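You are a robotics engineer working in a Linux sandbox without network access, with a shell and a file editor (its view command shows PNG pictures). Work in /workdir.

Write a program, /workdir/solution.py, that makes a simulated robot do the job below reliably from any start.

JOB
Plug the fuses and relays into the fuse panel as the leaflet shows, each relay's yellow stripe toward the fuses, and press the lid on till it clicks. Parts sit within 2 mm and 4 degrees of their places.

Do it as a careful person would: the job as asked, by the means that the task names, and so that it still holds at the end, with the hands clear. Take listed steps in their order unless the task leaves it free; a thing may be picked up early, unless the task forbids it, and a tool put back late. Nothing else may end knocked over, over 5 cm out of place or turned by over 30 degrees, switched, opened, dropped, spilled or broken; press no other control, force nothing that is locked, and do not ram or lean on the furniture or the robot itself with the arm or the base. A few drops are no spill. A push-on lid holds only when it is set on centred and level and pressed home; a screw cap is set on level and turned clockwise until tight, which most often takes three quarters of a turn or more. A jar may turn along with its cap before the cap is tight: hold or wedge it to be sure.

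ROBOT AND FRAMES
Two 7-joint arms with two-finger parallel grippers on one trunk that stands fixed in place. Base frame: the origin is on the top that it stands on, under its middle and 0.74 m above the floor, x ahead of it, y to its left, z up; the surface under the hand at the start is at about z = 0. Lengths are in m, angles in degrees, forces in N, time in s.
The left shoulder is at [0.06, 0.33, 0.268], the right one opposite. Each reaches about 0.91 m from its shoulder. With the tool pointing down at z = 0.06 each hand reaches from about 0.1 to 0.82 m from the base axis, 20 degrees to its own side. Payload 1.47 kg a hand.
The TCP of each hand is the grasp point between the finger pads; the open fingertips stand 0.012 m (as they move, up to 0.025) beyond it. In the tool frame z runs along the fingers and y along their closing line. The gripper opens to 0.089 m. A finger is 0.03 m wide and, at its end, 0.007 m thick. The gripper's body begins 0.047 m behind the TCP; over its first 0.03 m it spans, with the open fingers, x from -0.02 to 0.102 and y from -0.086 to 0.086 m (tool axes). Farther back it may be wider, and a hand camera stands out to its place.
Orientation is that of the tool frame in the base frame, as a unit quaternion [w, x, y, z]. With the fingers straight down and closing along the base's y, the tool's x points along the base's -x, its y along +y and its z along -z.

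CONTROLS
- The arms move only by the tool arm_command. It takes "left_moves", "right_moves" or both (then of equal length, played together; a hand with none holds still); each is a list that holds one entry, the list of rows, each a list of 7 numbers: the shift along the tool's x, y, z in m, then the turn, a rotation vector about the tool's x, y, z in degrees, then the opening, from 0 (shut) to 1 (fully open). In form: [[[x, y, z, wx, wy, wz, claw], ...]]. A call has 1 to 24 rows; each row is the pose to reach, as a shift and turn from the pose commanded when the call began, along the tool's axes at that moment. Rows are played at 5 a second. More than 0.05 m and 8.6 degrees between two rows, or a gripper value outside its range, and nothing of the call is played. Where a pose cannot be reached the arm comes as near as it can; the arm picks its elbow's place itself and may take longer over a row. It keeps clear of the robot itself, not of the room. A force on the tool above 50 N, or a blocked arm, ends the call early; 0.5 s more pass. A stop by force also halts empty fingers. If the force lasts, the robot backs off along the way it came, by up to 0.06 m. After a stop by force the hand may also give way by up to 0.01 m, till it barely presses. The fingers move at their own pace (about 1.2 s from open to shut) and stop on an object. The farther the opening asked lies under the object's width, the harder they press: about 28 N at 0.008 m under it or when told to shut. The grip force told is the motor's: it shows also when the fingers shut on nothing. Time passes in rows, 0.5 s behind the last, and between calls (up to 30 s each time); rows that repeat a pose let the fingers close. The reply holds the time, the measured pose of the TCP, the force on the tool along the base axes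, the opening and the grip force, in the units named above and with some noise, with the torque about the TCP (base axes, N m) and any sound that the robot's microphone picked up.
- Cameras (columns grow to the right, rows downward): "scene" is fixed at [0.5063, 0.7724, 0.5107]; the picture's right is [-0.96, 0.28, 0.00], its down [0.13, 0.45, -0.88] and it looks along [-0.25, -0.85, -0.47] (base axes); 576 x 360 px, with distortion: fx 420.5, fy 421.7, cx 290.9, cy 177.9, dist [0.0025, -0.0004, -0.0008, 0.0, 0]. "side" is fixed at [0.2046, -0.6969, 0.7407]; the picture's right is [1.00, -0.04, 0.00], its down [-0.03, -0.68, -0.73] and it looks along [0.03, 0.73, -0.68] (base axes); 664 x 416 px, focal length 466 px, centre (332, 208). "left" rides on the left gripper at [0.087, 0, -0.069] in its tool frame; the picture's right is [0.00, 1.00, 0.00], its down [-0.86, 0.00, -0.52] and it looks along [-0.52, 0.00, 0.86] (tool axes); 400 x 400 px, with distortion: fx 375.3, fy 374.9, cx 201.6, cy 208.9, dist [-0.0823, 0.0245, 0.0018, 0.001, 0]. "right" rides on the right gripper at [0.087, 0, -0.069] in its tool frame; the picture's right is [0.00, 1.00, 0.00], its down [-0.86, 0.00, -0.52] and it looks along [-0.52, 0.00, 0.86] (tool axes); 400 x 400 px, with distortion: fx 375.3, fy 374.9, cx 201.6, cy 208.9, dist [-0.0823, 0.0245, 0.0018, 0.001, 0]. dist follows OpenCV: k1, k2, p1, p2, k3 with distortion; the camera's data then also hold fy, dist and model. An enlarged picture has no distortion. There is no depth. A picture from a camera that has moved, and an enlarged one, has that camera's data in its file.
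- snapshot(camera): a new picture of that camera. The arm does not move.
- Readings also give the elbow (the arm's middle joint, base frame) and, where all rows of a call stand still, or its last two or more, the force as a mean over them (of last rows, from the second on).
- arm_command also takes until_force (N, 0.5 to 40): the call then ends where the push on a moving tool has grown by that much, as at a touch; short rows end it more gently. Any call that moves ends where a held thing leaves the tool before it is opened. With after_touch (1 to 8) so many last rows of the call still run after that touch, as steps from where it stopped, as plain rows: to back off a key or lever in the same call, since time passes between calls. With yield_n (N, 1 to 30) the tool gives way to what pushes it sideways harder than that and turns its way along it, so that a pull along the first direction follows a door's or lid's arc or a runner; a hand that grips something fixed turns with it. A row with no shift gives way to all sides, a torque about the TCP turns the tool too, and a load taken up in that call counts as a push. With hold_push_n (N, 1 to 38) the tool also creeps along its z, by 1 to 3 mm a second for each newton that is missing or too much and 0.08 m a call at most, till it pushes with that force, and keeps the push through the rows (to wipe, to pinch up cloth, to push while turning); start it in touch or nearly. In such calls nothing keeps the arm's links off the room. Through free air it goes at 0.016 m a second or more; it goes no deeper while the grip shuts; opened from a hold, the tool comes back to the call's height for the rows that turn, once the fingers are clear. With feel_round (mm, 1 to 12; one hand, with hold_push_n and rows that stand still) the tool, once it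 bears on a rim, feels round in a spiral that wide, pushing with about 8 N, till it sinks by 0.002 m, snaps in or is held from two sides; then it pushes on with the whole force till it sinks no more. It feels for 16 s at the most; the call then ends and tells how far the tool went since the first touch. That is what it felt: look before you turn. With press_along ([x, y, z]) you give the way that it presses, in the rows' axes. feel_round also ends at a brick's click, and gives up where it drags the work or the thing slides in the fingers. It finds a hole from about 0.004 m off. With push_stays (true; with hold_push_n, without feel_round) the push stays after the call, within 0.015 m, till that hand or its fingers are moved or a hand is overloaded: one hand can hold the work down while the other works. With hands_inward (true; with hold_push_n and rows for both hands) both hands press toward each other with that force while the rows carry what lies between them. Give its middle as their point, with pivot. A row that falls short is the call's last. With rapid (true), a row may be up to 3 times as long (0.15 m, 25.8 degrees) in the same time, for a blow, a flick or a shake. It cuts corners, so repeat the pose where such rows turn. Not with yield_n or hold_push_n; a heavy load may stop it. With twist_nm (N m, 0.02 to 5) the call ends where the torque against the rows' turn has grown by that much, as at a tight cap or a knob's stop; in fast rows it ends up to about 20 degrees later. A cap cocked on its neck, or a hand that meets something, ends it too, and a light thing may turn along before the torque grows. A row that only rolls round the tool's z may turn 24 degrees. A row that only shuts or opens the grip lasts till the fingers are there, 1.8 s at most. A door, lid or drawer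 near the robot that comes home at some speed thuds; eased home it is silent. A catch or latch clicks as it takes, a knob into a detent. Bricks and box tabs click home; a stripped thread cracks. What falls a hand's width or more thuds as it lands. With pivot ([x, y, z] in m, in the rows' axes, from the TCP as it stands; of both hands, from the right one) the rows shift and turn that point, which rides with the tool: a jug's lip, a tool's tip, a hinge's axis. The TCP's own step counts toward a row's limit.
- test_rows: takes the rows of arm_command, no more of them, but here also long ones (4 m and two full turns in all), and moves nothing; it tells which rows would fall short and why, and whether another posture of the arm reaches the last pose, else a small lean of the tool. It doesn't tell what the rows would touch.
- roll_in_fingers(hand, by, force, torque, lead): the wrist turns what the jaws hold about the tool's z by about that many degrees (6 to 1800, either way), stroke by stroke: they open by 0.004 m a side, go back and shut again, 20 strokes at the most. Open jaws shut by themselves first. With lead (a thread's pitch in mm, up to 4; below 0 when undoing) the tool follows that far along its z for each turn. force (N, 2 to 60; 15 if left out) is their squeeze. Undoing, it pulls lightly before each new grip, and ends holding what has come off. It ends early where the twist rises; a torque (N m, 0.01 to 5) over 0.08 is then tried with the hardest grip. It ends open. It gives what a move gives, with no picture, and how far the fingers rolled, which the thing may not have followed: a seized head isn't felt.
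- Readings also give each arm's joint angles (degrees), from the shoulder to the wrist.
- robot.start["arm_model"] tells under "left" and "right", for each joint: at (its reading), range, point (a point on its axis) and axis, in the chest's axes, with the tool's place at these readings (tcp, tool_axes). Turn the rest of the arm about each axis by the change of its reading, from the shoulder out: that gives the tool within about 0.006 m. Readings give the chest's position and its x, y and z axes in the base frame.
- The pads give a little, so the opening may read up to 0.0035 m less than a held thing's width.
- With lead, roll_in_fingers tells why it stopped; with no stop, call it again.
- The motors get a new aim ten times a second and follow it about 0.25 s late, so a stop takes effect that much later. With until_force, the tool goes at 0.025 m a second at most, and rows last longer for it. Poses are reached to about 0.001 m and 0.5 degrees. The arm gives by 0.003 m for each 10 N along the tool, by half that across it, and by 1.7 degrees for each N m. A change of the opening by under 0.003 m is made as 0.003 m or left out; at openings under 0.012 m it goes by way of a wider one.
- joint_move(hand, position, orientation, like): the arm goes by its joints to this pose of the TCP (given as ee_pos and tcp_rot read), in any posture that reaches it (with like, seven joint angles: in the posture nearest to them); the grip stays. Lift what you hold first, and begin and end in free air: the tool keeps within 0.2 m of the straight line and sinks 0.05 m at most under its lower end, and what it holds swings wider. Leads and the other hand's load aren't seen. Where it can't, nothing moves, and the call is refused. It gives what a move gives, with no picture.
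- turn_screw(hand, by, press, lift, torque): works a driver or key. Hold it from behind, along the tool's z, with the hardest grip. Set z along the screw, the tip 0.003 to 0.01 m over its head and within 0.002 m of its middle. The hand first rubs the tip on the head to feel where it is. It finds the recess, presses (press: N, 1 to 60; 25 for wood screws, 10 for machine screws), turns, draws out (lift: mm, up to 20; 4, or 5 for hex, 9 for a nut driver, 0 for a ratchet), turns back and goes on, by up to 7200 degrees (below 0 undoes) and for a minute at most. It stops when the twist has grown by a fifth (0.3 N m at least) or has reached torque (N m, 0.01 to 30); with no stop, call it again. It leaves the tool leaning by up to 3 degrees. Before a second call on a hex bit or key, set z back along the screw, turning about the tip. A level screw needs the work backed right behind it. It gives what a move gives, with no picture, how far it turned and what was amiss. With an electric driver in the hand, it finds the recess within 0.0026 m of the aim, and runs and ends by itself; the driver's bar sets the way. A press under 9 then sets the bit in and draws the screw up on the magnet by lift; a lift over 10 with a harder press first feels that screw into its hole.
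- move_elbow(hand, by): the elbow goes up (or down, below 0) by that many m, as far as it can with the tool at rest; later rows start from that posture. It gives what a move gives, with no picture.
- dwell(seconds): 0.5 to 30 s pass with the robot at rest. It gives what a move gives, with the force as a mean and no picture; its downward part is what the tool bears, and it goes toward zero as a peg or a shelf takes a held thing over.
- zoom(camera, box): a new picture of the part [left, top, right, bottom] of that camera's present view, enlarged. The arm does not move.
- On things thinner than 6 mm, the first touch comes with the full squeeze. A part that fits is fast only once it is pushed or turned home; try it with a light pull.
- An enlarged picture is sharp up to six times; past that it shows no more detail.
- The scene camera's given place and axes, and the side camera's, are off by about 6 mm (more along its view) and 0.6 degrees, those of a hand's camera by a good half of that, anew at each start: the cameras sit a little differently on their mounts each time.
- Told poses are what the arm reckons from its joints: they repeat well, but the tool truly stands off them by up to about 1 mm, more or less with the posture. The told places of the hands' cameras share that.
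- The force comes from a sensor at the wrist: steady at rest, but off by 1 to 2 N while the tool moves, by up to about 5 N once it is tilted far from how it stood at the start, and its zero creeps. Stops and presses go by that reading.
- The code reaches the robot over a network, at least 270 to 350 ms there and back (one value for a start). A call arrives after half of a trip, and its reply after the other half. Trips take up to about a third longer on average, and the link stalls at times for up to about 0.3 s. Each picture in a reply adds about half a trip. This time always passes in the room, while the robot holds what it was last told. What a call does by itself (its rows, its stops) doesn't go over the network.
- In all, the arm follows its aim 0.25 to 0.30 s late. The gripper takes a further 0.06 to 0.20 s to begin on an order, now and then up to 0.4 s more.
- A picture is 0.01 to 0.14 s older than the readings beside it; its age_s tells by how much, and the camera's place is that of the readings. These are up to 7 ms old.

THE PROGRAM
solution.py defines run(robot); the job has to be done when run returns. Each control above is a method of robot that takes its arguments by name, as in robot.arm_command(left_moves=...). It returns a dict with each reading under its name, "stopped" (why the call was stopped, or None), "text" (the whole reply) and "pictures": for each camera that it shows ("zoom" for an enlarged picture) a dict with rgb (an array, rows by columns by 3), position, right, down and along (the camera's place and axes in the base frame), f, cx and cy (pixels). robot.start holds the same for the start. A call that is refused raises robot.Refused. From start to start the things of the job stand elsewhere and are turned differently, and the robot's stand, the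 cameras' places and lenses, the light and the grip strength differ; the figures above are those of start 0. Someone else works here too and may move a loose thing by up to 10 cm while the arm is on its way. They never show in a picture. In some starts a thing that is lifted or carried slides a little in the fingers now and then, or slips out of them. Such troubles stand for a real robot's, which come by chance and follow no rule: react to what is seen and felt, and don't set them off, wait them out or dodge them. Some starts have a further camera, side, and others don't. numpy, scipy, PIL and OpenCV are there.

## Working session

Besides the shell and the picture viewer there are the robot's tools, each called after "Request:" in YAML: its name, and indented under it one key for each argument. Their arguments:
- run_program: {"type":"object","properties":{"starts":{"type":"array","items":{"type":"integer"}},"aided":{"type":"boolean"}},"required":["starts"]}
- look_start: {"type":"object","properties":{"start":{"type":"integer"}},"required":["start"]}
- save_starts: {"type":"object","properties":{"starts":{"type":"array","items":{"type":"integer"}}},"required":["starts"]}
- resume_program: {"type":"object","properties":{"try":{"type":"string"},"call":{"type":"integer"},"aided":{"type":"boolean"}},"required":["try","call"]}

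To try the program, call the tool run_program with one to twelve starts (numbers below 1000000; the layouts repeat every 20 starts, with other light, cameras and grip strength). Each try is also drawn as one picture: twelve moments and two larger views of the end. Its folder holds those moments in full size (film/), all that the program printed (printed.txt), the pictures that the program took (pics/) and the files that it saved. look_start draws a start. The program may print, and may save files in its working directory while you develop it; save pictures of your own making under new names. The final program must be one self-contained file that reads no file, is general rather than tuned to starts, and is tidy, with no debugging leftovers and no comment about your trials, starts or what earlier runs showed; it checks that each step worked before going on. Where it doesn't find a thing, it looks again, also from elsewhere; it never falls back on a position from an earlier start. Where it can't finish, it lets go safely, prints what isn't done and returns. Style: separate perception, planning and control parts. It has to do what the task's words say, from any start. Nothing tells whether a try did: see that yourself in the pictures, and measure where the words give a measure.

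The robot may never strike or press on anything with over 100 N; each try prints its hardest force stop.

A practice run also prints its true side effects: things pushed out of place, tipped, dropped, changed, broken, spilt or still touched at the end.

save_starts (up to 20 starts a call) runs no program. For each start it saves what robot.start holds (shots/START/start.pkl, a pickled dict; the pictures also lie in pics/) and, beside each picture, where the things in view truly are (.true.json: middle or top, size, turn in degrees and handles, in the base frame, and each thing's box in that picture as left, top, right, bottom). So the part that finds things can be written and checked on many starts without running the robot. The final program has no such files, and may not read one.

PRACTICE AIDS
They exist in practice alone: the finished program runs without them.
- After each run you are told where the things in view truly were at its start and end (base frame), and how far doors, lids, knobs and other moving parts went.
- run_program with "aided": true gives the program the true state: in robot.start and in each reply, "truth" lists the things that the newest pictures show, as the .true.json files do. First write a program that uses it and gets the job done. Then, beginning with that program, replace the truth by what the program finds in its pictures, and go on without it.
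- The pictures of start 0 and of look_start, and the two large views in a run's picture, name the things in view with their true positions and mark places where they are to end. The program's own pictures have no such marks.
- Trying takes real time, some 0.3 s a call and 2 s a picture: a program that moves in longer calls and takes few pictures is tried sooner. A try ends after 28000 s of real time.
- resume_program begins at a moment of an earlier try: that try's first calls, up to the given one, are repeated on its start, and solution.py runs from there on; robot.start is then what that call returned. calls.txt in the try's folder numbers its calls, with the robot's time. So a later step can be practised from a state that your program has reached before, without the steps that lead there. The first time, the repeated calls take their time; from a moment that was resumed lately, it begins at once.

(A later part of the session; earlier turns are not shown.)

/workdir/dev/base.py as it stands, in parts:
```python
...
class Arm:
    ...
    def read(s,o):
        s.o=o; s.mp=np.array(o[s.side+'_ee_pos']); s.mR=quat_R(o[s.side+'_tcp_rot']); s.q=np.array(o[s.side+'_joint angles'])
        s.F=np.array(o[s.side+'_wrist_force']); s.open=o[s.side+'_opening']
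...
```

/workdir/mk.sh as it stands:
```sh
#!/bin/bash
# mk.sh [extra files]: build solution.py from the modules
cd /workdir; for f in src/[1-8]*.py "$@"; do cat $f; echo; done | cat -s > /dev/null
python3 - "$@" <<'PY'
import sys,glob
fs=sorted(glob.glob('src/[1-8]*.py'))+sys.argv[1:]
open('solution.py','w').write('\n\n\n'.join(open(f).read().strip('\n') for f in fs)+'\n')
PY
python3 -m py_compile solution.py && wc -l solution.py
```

Request:
run_program:
  starts: [103,100,101,102,104,106,107,108,109,110,111,115]

```text
start 103: the program ran to its end; ended at 1339 s after 646 calls; force stops 0; side effects: none; picture: runs/022_start103/film.png
truly, at the start (base frame, m): maxi fuse middle [0.146, -0.037, 0.004], turned 126.0 degrees; maxi fuse middle [0.146, 0.161, 0.004], turned -72.0 degrees; maxi fuse middle [0.232, 0.179, 0.004], turned -4.0 degrees; maxi fuse middle [0.333, -0.018, 0.005], turned 59.0 degrees; maxi fuse middle [0.205, -0.255, 0.004], turned -148.0 degrees; maxi fuse middle [0.445, 0.053, 0.004], turned 131.0 degrees; plug-in relay middle [0.408, -0.24, 0.014], turned -25.0 degrees; plug-in relay middle [0.452, -0.315, 0.014], turned 151.0 degrees; plug-in relay middle [0.215, -0.132, 0.014], turned -147.0 degrees; plug-in relay middle [0.26, -0.498, 0.014], turned 0.0 degrees; fuse panel lid middle [0.44, -0.092, 0.031], turned -95.0 degrees; fuse leaflet middle [0.633, -0.168, 0.133], turned -91.0 degrees
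truly, at the end (base frame, m): maxi fuse middle [0.286, -0.103, 0.041], turned 90.0 degrees; maxi fuse middle [0.286, -0.228, 0.041], turned 90.0 degrees; maxi fuse middle [0.286, -0.166, 0.041], turned -90.0 degrees; maxi fuse middle [0.286, -0.072, 0.041], turned -90.0 degrees; maxi fuse middle [0.286, -0.135, 0.041], turned -90.0 degrees; maxi fuse middle [0.286, -0.196, 0.041], turned -90.0 degrees; plug-in relay middle [0.333, -0.127, 0.043], turned -90.0 degrees; plug-in relay middle [0.334, -0.22, 0.043], turned -90.0 degrees; plug-in relay middle [0.334, -0.08, 0.043], turned -90.0 degrees; plug-in relay middle [0.334, -0.173, 0.044], turned -90.0 degrees; fuse panel lid middle [0.31, -0.15, 0.058], turned -90.0 degrees; trailer hub middle [0.29, 0.485, 0.03], turned -90.0 degrees; hub leaflet middle [0.609, 0.65, 0.133], turned -90.0 degrees
F2: the fuse slipped out of the right hand
F6: the fuse slipped out of the left hand
left [] calls 646 pics 146 t 1339.3 cpu 108

start 100: the program ran to its end; ended at 1197 s after 558 calls; force stops 0; side effects: none; picture: runs/022_start100/film.png
truly, at the start (base frame, m): maxi fuse middle [0.472, 0.114, 0.004], turned -44.0 degrees; maxi fuse middle [0.457, 0.228, 0.004], turned -180.0 degrees; maxi fuse middle [0.362, 0.309, 0.004], turned -51.0 degrees; maxi fuse middle [0.089, 0.062, 0.004], turned 164.0 degrees; maxi fuse middle [0.196, 0.205, 0.004], turned 136.0 degrees; maxi fuse middle [0.4, 0.105, 0.004], turned 137.0 degrees; plug-in relay middle [0.173, -0.29, 0.014], turned -91.0 degrees; plug-in relay middle [0.456, -0.325, 0.014], turned -85.0 degrees; plug-in relay middle [0.225, 0.014, 0.014], turned 19.0 degrees; plug-in relay middle [0.212, -0.131, 0.014], turned 17.0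 degrees; fuse panel lid middle [0.428, -0.055, 0.031], turned -92.0 degrees; fuse leaflet middle [0.639, -0.127, 0.133], turned -87.0 degrees
truly, at the end (base frame, m): maxi fuse middle [0.286, -0.003, 0.041], turned -90.0 degrees; maxi fuse middle [0.286, -0.127, 0.041], turned -90.0 degrees; maxi fuse middle [0.286, -0.065, 0.041], turned -90.0 degrees; maxi fuse middle [0.286, 0.027, 0.041], turned -90.0 degrees; maxi fuse middle [0.286, -0.035, 0.041], turned -90.0 degrees; maxi fuse middle [0.286, -0.096, 0.041], turned -90.0 degrees; plug-in relay middle [0.334, -0.027, 0.043], turned -90.0 degrees; plug-in relay middle [0.334, -0.12, 0.043], turned -90.0 degrees; plug-in relay middle [0.334, 0.02, 0.043], turned -90.0 degrees; plug-in relay middle [0.334, -0.073, 0.043], turned -90.0 degrees; fuse panel lid middle [0.31, -0.05, 0.058], turned -90.0 degrees; trailer hub middle [0.29, 0.585, 0.03], turned -90.0 degrees
left [] calls 558 pics 105 t 1196.4 cpu 89

start 101: the program ran to its end; ended at 1095 s after 544 calls; force stops 0; side effects: none; picture: runs/022_start101/film.png
truly, at the start (base frame, m): maxi fuse middle [0.262, 0.075, 0.01], turned 86.0 degrees; maxi fuse middle [0.331, 0.072, 0.004], turned -101.0 degrees; maxi fuse middle [0.106, -0.112, 0.004], turned -44.0 degrees; maxi fuse middle [0.349, 0.293, 0.004], turned 14.0 degrees; maxi fuse middle [0.439, 0.146, 0.004], turned -75.0 degrees; maxi fuse middle [0.376, 0.187, 0.004], turned -127.0 degrees; plug-in relay middle [0.123, -0.171, 0.014], turned -80.0 degrees; plug-in relay middle [0.4, -0.392, 0.014], turned -138.0 degrees; plug-in relay middle [0.34, -0.279, 0.014], turned 117.0 degrees; plug-in relay middle [0.409, -0.282, 0.014], turned 4.0 degrees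; fuse panel lid middle [0.413, -0.075, 0.031], turned -94.0 degrees; fuse leaflet middle [0.6, -0.074, 0.133], turned -89.0 degrees
truly, at the end (base frame, m): maxi fuse middle [0.236, -0.003, 0.041], turned -90.0 degrees; maxi fuse middle [0.236, -0.127, 0.041], turned -90.0 degrees; maxi fuse middle [0.236, -0.065, 0.041], turned -90.0 degrees; maxi fuse middle [0.236, 0.028, 0.041], turned -90.0 degrees; maxi fuse middle [0.236, -0.035, 0.041], turned -90.0 degrees; maxi fuse middle [0.236, -0.096, 0.041], turned -90.0 degrees; plug-in relay middle [0.284, -0.027, 0.043], turned -90.0 degrees; plug-in relay middle [0.284, -0.12, 0.043], turned -90.0 degrees; plug-in relay middle [0.284, 0.02, 0.043], turned -90.0 degrees; plug-in relay middle [0.284, -0.073, 0.043], turned -90.0 degrees; fuse panel lid middle [0.26, -0.05, 0.058], turned -90.0 degrees; trailer hub middle [0.24, 0.585, 0.03], turned -90.0 degrees; hub leaflet middle [0.558, 0.75, 0.133], turned -90.0 degrees
left [] calls 544 pics 106 t 1095.2 cpu 78

start 102: the program ran to its end; ended at 1307 s after 584 calls; force stops 0; side effects: none; picture: runs/022_start102/film.png
truly, at the start (base frame, m): maxi fuse middle [0.426, -0.204, 0.004], turned 117.0 degrees; maxi fuse middle [0.169, -0.081, 0.004], turned -120.0 degrees; maxi fuse middle [0.222, -0.183, 0.004], turned 13.0 degrees; maxi fuse middle [0.422, 0.199, 0.004], turned 65.0 degrees; maxi fuse middle [0.094, -0.007, 0.004], turned 58.0 degrees; maxi fuse middle [0.477, -0.145, 0.004], turned 123.0 degrees; plug-in relay middle [0.423, -0.443, 0.014], turned 10.0 degrees; plug-in relay middle [0.461, -0.29, 0.014], turned 65.0 degrees; plug-in relay middle [0.232, -0.076, 0.014], turned 158.0 degrees; plug-in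 relay middle [0.156, -0.288, 0.014], turned -18.0 degrees; fuse panel lid middle [0.436, 0.004, 0.031], turned 85.0 degrees; fuse leaflet middle [0.648, -0.081, 0.133], turned -88.0 degrees
truly, at the end (base frame, m): maxi fuse middle [0.286, -0.053, 0.041], turned -90.0 degrees; maxi fuse middle [0.286, -0.178, 0.041], turned -90.0 degrees; maxi fuse middle [0.286, -0.115, 0.041], turned -90.0 degrees; maxi fuse middle [0.286, -0.023, 0.041], turned -90.0 degrees; maxi fuse middle [0.286, -0.084, 0.041], turned -90.0 degrees; maxi fuse middle [0.286, -0.147, 0.041], turned -90.0 degrees; plug-in relay middle [0.334, -0.077, 0.043], turned -90.0 degrees; plug-in relay middle [0.334, -0.17, 0.043], turned -90.0 degrees; plug-in relay middle [0.334, -0.03, 0.043], turned -90.0 degrees; plug-in relay middle [0.334, -0.123, 0.043], turned -90.0 degrees; fuse panel lid middle [0.31, -0.1, 0.058], turned 90.0 degrees; trailer hub middle [0.29, 0.535, 0.03], turned -90.0 degrees
left [] calls 584 pics 122 t 1307.2 cpu 176

start 104: the program ran to its end; ended at 1086 s after 539 calls; force stops 0; side effects: none; picture: runs/022_start104/film.png
truly, at the start (base frame, m): maxi fuse middle [0.159, 0.059, 0.004], turned 3.0 degrees; maxi fuse middle [0.165, -0.089, 0.004], turned -64.0 degrees; maxi fuse middle [0.459, 0.196, 0.004], turned -31.0 degrees; maxi fuse middle [0.135, 0.128, 0.004], turned 111.0 degrees; maxi fuse middle [0.452, 0.129, 0.004], turned 64.0 degrees; maxi fuse middle [0.215, 0.111, 0.004], turned -97.0 degrees; plug-in relay middle [0.282, 0.075, 0.015], turned 173.0 degrees; plug-in relay middle [0.231, -0.374, 0.014], turned 94.0 degrees; plug-in relay middle [0.155, -0.254, 0.014], turned 173.0 degrees; plug-in relay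 middle [0.497, -0.247, 0.014], turned 45.0 degrees; fuse panel lid middle [0.43, -0.077, 0.031], turned -87.0 degrees; fuse leaflet middle [0.646, -0.047, 0.133], turned -91.0 degrees
truly, at the end (base frame, m): maxi fuse middle [0.286, -0.003, 0.041], turned -90.0 degrees; maxi fuse middle [0.286, -0.127, 0.041], turned -90.0 degrees; maxi fuse middle [0.286, -0.065, 0.041], turned -90.0 degrees; maxi fuse middle [0.286, 0.028, 0.041], turned -90.0 degrees; maxi fuse middle [0.286, -0.034, 0.041], turned -90.0 degrees; maxi fuse middle [0.286, -0.096, 0.041], turned -90.0 degrees; plug-in relay middle [0.334, -0.027, 0.043], turned -90.0 degrees; plug-in relay middle [0.334, -0.12, 0.043], turned -90.0 degrees; plug-in relay middle [0.334, 0.02, 0.043], turned -90.0 degrees; plug-in relay middle [0.334, -0.073, 0.043], turned -90.0 degrees; fuse panel lid middle [0.31, -0.05, 0.058], turned -90.0 degrees; trailer hub middle [0.29, 0.585, 0.03], turned -90.0 degrees
left [] calls 539 pics 104 t 1086.2 cpu 89

start 106: the program ran to its end; ended at 1411 s after 622 calls; force stops 0; side effects: none; picture: runs/022_start106/film.png
truly, at the start (base frame, m): maxi fuse middle [0.16, 0.246, 0.004], turned -24.0 degrees; maxi fuse middle [0.169, 0.141, 0.004], turned -60.0 degrees; maxi fuse middle [0.235, 0.104, 0.004], turned 91.0 degrees; maxi fuse middle [0.418, 0.19, 0.004], turned 161.0 degrees; maxi fuse middle [0.427, 0.289, 0.004], turned 124.0 degrees; maxi fuse middle [0.214, 0.032, 0.004], turned -60.0 degrees; plug-in relay middle [0.103, -0.109, 0.014], turned 141.0 degrees; plug-in relay middle [0.404, -0.103, 0.014], turned 126.0 degrees; plug-in relay middle [0.207, -0.167, 0.014], turned 125.0 degrees; plug-in relay middle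 [0.258, -0.084, 0.014], turned -89.0 degrees; fuse panel lid middle [0.431, 0.044, 0.031], turned -91.0 degrees; fuse leaflet middle [0.625, -0.024, 0.133], turned -89.0 degrees; trailer hub middle [0.29, 0.685, 0.03], turned -90.0 degrees
truly, at the end (base frame, m): maxi fuse middle [0.286, 0.097, 0.041], turned -90.0 degrees; maxi fuse middle [0.286, -0.027, 0.041], turned -90.0 degrees; maxi fuse middle [0.286, 0.035, 0.041], turned -90.0 degrees; maxi fuse middle [0.286, 0.128, 0.041], turned -90.0 degrees; maxi fuse middle [0.286, 0.065, 0.041], turned -90.0 degrees; maxi fuse middle [0.286, 0.004, 0.041], turned -90.0 degrees; plug-in relay middle [0.334, 0.073, 0.043], turned -90.0 degrees; plug-in relay middle [0.334, -0.02, 0.043], turned -90.0 degrees; plug-in relay middle [0.334, 0.12, 0.043], turned -90.0 degrees; plug-in relay middle [0.334, 0.027, 0.043], turned -90.0 degrees; fuse panel lid middle [0.31, 0.05, 0.058], turned -90.0 degrees; trailer hub middle [0.29, 0.685, 0.03], turned -90.0 degrees
R3: the relay was not between the fingers
left [] calls 622 pics 130 t 1410.3 cpu 162

start 107: the program ran to its end; ended at 1119 s after 530 calls; force stops 0; side effects: none; picture: runs/022_start107/film.png
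truly, at the start (base frame, m): maxi fuse middle [0.345, 0.136, 0.004], turned 164.0 degrees; maxi fuse middle [0.409, 0.118, 0.004], turned 75.0 degrees; maxi fuse middle [0.371, 0.288, 0.004], turned 17.0 degrees; maxi fuse middle [0.395, 0.23, 0.004], turned 70.0 degrees; maxi fuse middle [0.144, 0.263, 0.004], turned -7.0 degrees; maxi fuse middle [0.276, 0.369, 0.004], turned 5.0 degrees; plug-in relay middle [0.162, -0.173, 0.014], turned -61.0 degrees; plug-in relay middle [0.394, -0.309, 0.014], turned 23.0 degrees; plug-in relay middle [0.428, -0.2, 0.014], turned -58.0 degrees; plug-in relay middle [0.22, -0.308, 0.014], turned 179.0 degrees; fuse panel lid middle [0.41, -0.031, 0.031], turned -93.0 degrees; fuse leaflet middle [0.592, -0.04, 0.133], turned -92.0 degrees
truly, at the end (base frame, m): maxi fuse middle [0.236, 0.047, 0.041], turned -90.0 degrees; maxi fuse middle [0.236, -0.077, 0.041], turned -90.0 degrees; maxi fuse middle [0.236, -0.015, 0.041], turned -90.0 degrees; maxi fuse middle [0.236, 0.078, 0.041], turned -90.0 degrees; maxi fuse middle [0.236, 0.016, 0.041], turned -90.0 degrees; maxi fuse middle [0.236, -0.046, 0.041], turned -90.0 degrees; plug-in relay middle [0.284, 0.023, 0.043], turned -90.0 degrees; plug-in relay middle [0.284, -0.07, 0.043], turned -90.0 degrees; plug-in relay middle [0.284, 0.07, 0.043], turned -90.0 degrees; plug-in relay middle [0.284, -0.023, 0.043], turned -90.0 degrees; fuse panel lid middle [0.26, 0.0, 0.058], turned -90.0 degrees; trailer hub middle [0.24, 0.635, 0.03], turned -90.0 degrees
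left [] calls 530 pics 103 t 1119.2 cpu 84

start 108: the program ran to its end; ended at 1229 s after 584 calls; force stops 0; side effects: none; picture: runs/022_start108/film.png
truly, at the start (base frame, m): maxi fuse middle [0.178, 0.237, 0.004], turned 166.0 degrees; maxi fuse middle [0.144, -0.022, 0.004], turned 75.0 degrees; maxi fuse middle [0.491, 0.134, 0.004], turned -103.0 degrees; maxi fuse middle [0.252, 0.075, 0.004], turned 123.0 degrees; maxi fuse middle [0.227, -0.011, 0.004], turned 123.0 degrees; maxi fuse middle [0.428, 0.205, 0.004], turned -110.0 degrees; plug-in relay middle [0.437, -0.201, 0.014], turned 108.0 degrees; plug-in relay middle [0.359, -0.17, 0.014], turned -176.0 degrees; plug-in relay middle [0.215, -0.202, 0.014], turned 147.0 degrees; plug-in relay middle [0.533, -0.215, 0.014], turned -147.0 degrees; fuse panel lid middle [0.455, -0.05, 0.031], turned -90.0 degrees; fuse leaflet middle [0.636, 0.041, 0.133], turned -94.0 degrees
truly, at the end (base frame, m): maxi fuse middle [0.286, -0.003, 0.041], turned -90.0 degrees; maxi fuse middle [0.286, -0.127, 0.041], turned -90.0 degrees; maxi fuse middle [0.286, -0.065, 0.041], turned -90.0 degrees; maxi fuse middle [0.286, 0.028, 0.041], turned -90.0 degrees; maxi fuse middle [0.286, -0.034, 0.041], turned -90.0 degrees; maxi fuse middle [0.286, -0.096, 0.041], turned -90.0 degrees; plug-in relay middle [0.334, -0.027, 0.043], turned -90.0 degrees; plug-in relay middle [0.334, -0.12, 0.043], turned -90.0 degrees; plug-in relay middle [0.334, 0.02, 0.043], turned -90.0 degrees; plug-in relay middle [0.334, -0.073, 0.043], turned -89.0 degrees; fuse panel lid middle [0.31, -0.05, 0.058], turned -90.0 degrees; trailer hub middle [0.29, 0.585, 0.03], turned -90.0 degrees
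R3: a relay is not where it was seen
left [] calls 584 pics 133 t 1228.5 cpu 149

start 109: the program ran to its end; ended at 1702 s after 694 calls; force stops 0; side effects: none; picture: runs/022_start109/film.png
truly, at the start (base frame, m): maxi fuse middle [0.225, 0.088, 0.004], turned 66.0 degrees; maxi fuse middle [0.494, 0.189, 0.004], turned 36.0 degrees; maxi fuse middle [0.299, 0.279, 0.004], turned -99.0 degrees; maxi fuse middle [0.48, 0.124, 0.004], turned -54.0 degrees; maxi fuse middle [0.13, 0.086, 0.004], turned -72.0 degrees; maxi fuse middle [0.19, 0.162, 0.004], turned -154.0 degrees; plug-in relay middle [0.117, -0.223, 0.014], turned 172.0 degrees; plug-in relay middle [0.296, -0.182, 0.018], turned -152.0 degrees; plug-in relay middle [0.16, -0.031, 0.014], turned -121.0 degrees; plug-in relay middle [0.202, -0.248, 0.014], turned 36.0 degrees; fuse panel lid middle [0.444, -0.032, 0.031], turned -79.0 degrees; fuse leaflet middle [0.641, -0.085, 0.133], turned -87.0 degrees; trailer hub middle [0.29, 0.585, 0.03], turned -90.0 degrees
truly, at the end (base frame, m): maxi fuse middle [0.286, -0.003, 0.041], turned -90.0 degrees; maxi fuse middle [0.286, -0.127, 0.041], turned -90.0 degrees; maxi fuse middle [0.286, -0.065, 0.041], turned -90.0 degrees; maxi fuse middle [0.286, 0.028, 0.041], turned -90.0 degrees; maxi fuse middle [0.286, -0.034, 0.042], turned -90.0 degrees; maxi fuse middle [0.286, -0.096, 0.041], turned 90.0 degrees; plug-in relay middle [0.334, -0.027, 0.043], turned -89.0 degrees; plug-in relay middle [0.334, -0.12, 0.043], turned -90.0 degrees; plug-in relay middle [0.334, 0.02, 0.043], turned -90.0 degrees; plug-in relay middle [0.334, -0.073, 0.043], turned -90.0 degrees; fuse panel lid middle [0.31, -0.05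, 0.058], turned -90.0 degrees; trailer hub middle [0.29, 0.585, 0.03], turned -90.0 degrees
R1: the relay slipped out of the right hand
R4: the relay slipped out of the left hand
F5: the fuse slipped out of the right hand
left [] calls 694 pics 174 t 1701.6 cpu 360

start 110: the program ran to its end; ended at 1578 s after 715 calls; force stops 0; side effects: none; picture: runs/022_start110/film.png
truly, at the start (base frame, m): maxi fuse middle [0.11, 0.126, 0.004], turned 176.0 degrees; maxi fuse middle [0.254, 0.248, 0.004], turned -52.0 degrees; maxi fuse middle [0.439, 0.234, 0.004], turned -57.0 degrees; maxi fuse middle [0.218, 0.123, 0.004], turned 28.0 degrees; maxi fuse middle [0.467, 0.106, 0.004], turned 83.0 degrees; maxi fuse middle [0.404, 0.108, 0.004], turned 162.0 degrees; plug-in relay middle [0.406, -0.199, 0.014], turned -75.0 degrees; plug-in relay middle [0.18, -0.207, 0.014], turned -45.0 degrees; plug-in relay middle [0.154, -0.04, 0.014], turned -63.0 degrees; plug-in relay middle [0.429, -0.386, 0.014], turned 33.0 degrees; fuse panel lid middle [0.432, -0.046, 0.031], turned -95.0 degrees; fuse leaflet middle [0.634, 0.027, 0.133], turned -86.0 degrees
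truly, at the end (base frame, m): maxi fuse middle [0.286, -0.003, 0.041], turned 90.0 degrees; maxi fuse middle [0.286, -0.127, 0.041], turned -90.0 degrees; maxi fuse middle [0.286, -0.065, 0.041], turned -90.0 degrees; maxi fuse middle [0.286, 0.028, 0.041], turned -90.0 degrees; maxi fuse middle [0.286, -0.034, 0.041], turned -90.0 degrees; maxi fuse middle [0.286, -0.096, 0.041], turned -90.0 degrees; plug-in relay middle [0.334, -0.027, 0.043], turned -90.0 degrees; plug-in relay middle [0.334, -0.12, 0.043], turned -90.0 degrees; plug-in relay middle [0.334, 0.02, 0.043], turned -90.0 degrees; plug-in relay middle [0.334, -0.073, 0.043], turned -90.0 degrees; fuse panel lid middle [0.31, -0.05, 0.058], turned -90.0 degrees; trailer hub middle [0.29, 0.585, 0.03], turned -90.0 degrees
R3: the relay slipped out of the right hand
R3: the relay slipped out of the right hand
F2: the fuse slipped out of the right hand
F2: the fuse has slid too far for handing over
left [] calls 715 pics 192 t 1577.9 cpu 192

start 111: the program ran to its end; ended at 1364 s after 657 calls; force stops 0; side effects: none; picture: runs/022_start111/film.png
truly, at the start (base frame, m): maxi fuse middle [0.214, 0.195, 0.004], turned 112.0 degrees; maxi fuse middle [0.396, 0.3, 0.004], turned -84.0 degrees; maxi fuse middle [0.219, -0.045, 0.004], turned 119.0 degrees; maxi fuse middle [0.475, 0.303, 0.004], turned -132.0 degrees; maxi fuse middle [0.425, 0.238, 0.004], turned -174.0 degrees; maxi fuse middle [0.23, 0.025, 0.004], turned -36.0 degrees; plug-in relay middle [0.208, -0.203, 0.014], turned -110.0 degrees; plug-in relay middle [0.129, -0.071, 0.014], turned 28.0 degrees; plug-in relay middle [0.428, -0.055, 0.014], turned -8.0 degrees; plug-in relay middle [0.422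, -0.164, 0.014], turned 53.0 degrees; fuse panel lid middle [0.44, 0.092, 0.031], turned -95.0 degrees; fuse leaflet middle [0.631, 0.05, 0.133], turned -88.0 degrees
truly, at the end (base frame, m): maxi fuse middle [0.286, 0.097, 0.041], turned -90.0 degrees; maxi fuse middle [0.286, -0.027, 0.041], turned -90.0 degrees; maxi fuse middle [0.286, 0.035, 0.041], turned 90.0 degrees; maxi fuse middle [0.286, 0.128, 0.041], turned -90.0 degrees; maxi fuse middle [0.286, 0.066, 0.041], turned -90.0 degrees; maxi fuse middle [0.286, 0.004, 0.041], turned -90.0 degrees; plug-in relay middle [0.334, 0.073, 0.043], turned -90.0 degrees; plug-in relay middle [0.334, -0.02, 0.043], turned -90.0 degrees; plug-in relay middle [0.334, 0.12, 0.043], turned -90.0 degrees; plug-in relay middle [0.334, 0.027, 0.043], turned -90.0 degrees; fuse panel lid middle [0.31, 0.05, 0.058], turned -90.0 degrees; trailer hub middle [0.29, 0.685, 0.03], turned -90.0 degrees
F4: the fuse has slid too far for handing over
F4: the fuse was not between the fingers
F4: the fuse slipped out of the right hand
left [] calls 657 pics 151 t 1364.2 cpu 130

start 115: the program ran to its end; ended at 1386 s after 650 calls; force stops 0; side effects: none; picture: runs/022_start115/film.png
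truly, at the start (base frame, m): maxi fuse middle [0.133, 0.108, 0.004], turned 137.0 degrees; maxi fuse middle [0.39, 0.151, 0.004], turned 54.0 degrees; maxi fuse middle [0.092, 0.0, 0.004], turned -81.0 degrees; maxi fuse middle [0.003, 0.125, 0.004], turned -87.0 degrees; maxi fuse middle [0.22, 0.34, 0.004], turned 158.0 degrees; maxi fuse middle [0.419, 0.323, 0.004], turned 74.0 degrees; plug-in relay middle [0.39, -0.238, 0.014], turned 177.0 degrees; plug-in relay middle [0.322, -0.161, 0.014], turned -147.0 degrees; plug-in relay middle [0.078, -0.12, 0.014], turned 98.0 degrees; plug-in relay middle [0.205, -0.14, 0.014], turned -91.0 degrees; fuse panel lid middle [0.338, 0.002, 0.031], turned -100.0 degrees; fuse leaflet middle [0.543, -0.063, 0.133], turned -88.0 degrees
truly, at the end (base frame, m): maxi fuse middle [0.186, 0.047, 0.041], turned 90.0 degrees; maxi fuse middle [0.186, -0.078, 0.041], turned -90.0 degrees; maxi fuse middle [0.186, -0.015, 0.041], turned -90.0 degrees; maxi fuse middle [0.186, 0.078, 0.041], turned -90.0 degrees; maxi fuse middle [0.186, 0.016, 0.041], turned -90.0 degrees; maxi fuse middle [0.186, -0.047, 0.041], turned -90.0 degrees; plug-in relay middle [0.234, 0.023, 0.043], turned -90.0 degrees; plug-in relay middle [0.234, -0.07, 0.043], turned -90.0 degrees; plug-in relay middle [0.234, 0.07, 0.043], turned -90.0 degrees; plug-in relay middle [0.234, -0.023, 0.043], turned -90.0 degrees; fuse panel lid middle [0.21, 0.0, 0.058], turned -90.0 degrees; trailer hub middle [0.19, 0.635, 0.03], turned -90.0 degrees; hub leaflet middle [0.508, 0.8, 0.133], turned -90.0 degrees
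left [] calls 650 pics 127 t 1385.5 cpu 169
```

```bash
cd /workdir && ./mk.sh && wc -l solution.py && grep -n -i -E "truth|hook|trace|pickle|open\(|debug|TODO" solution.py | head; python -c "import ast;ast.parse(open('solution.py').read());print('ok')"; tail -30 solution.py
```

```text
2467 solution.py
2467 solution.py
ok
        self.scene.forget(self.scene.loose)
        self.scene.lid = None

    def empty_hands(self):
        """Draw the empty hands back and put down what the others hold."""
        for arm in sorted(self.cell.arms, key=lambda arm: arm.load is not None):
            if arm.load is None:
                if arm.tcp[2, 3] < CRUISING_HEIGHT - 0.01 or self.cell.other(arm).load is not None:
                    arm.move(arm.tcp @ shift(-0.05 * Z))
            elif arm.load.part is None:
                self.handler.stand_lid(arm)
            else:
                self.handler.lay_down(arm)

    def stand_clear(self):
        self.recover()
        for arm in self.cell.arms:
            try:
                self.cell.park(arm)
            except self.troubles as trouble:
                print(trouble)


def run(robot):
    job = Job(robot)
    try:
        job.do()
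    except job.troubles as trouble:
        print(f"Giving up: {trouble}. Not done: {', '.join(job.left_to_do)}.")
    job.stand_clear()
```

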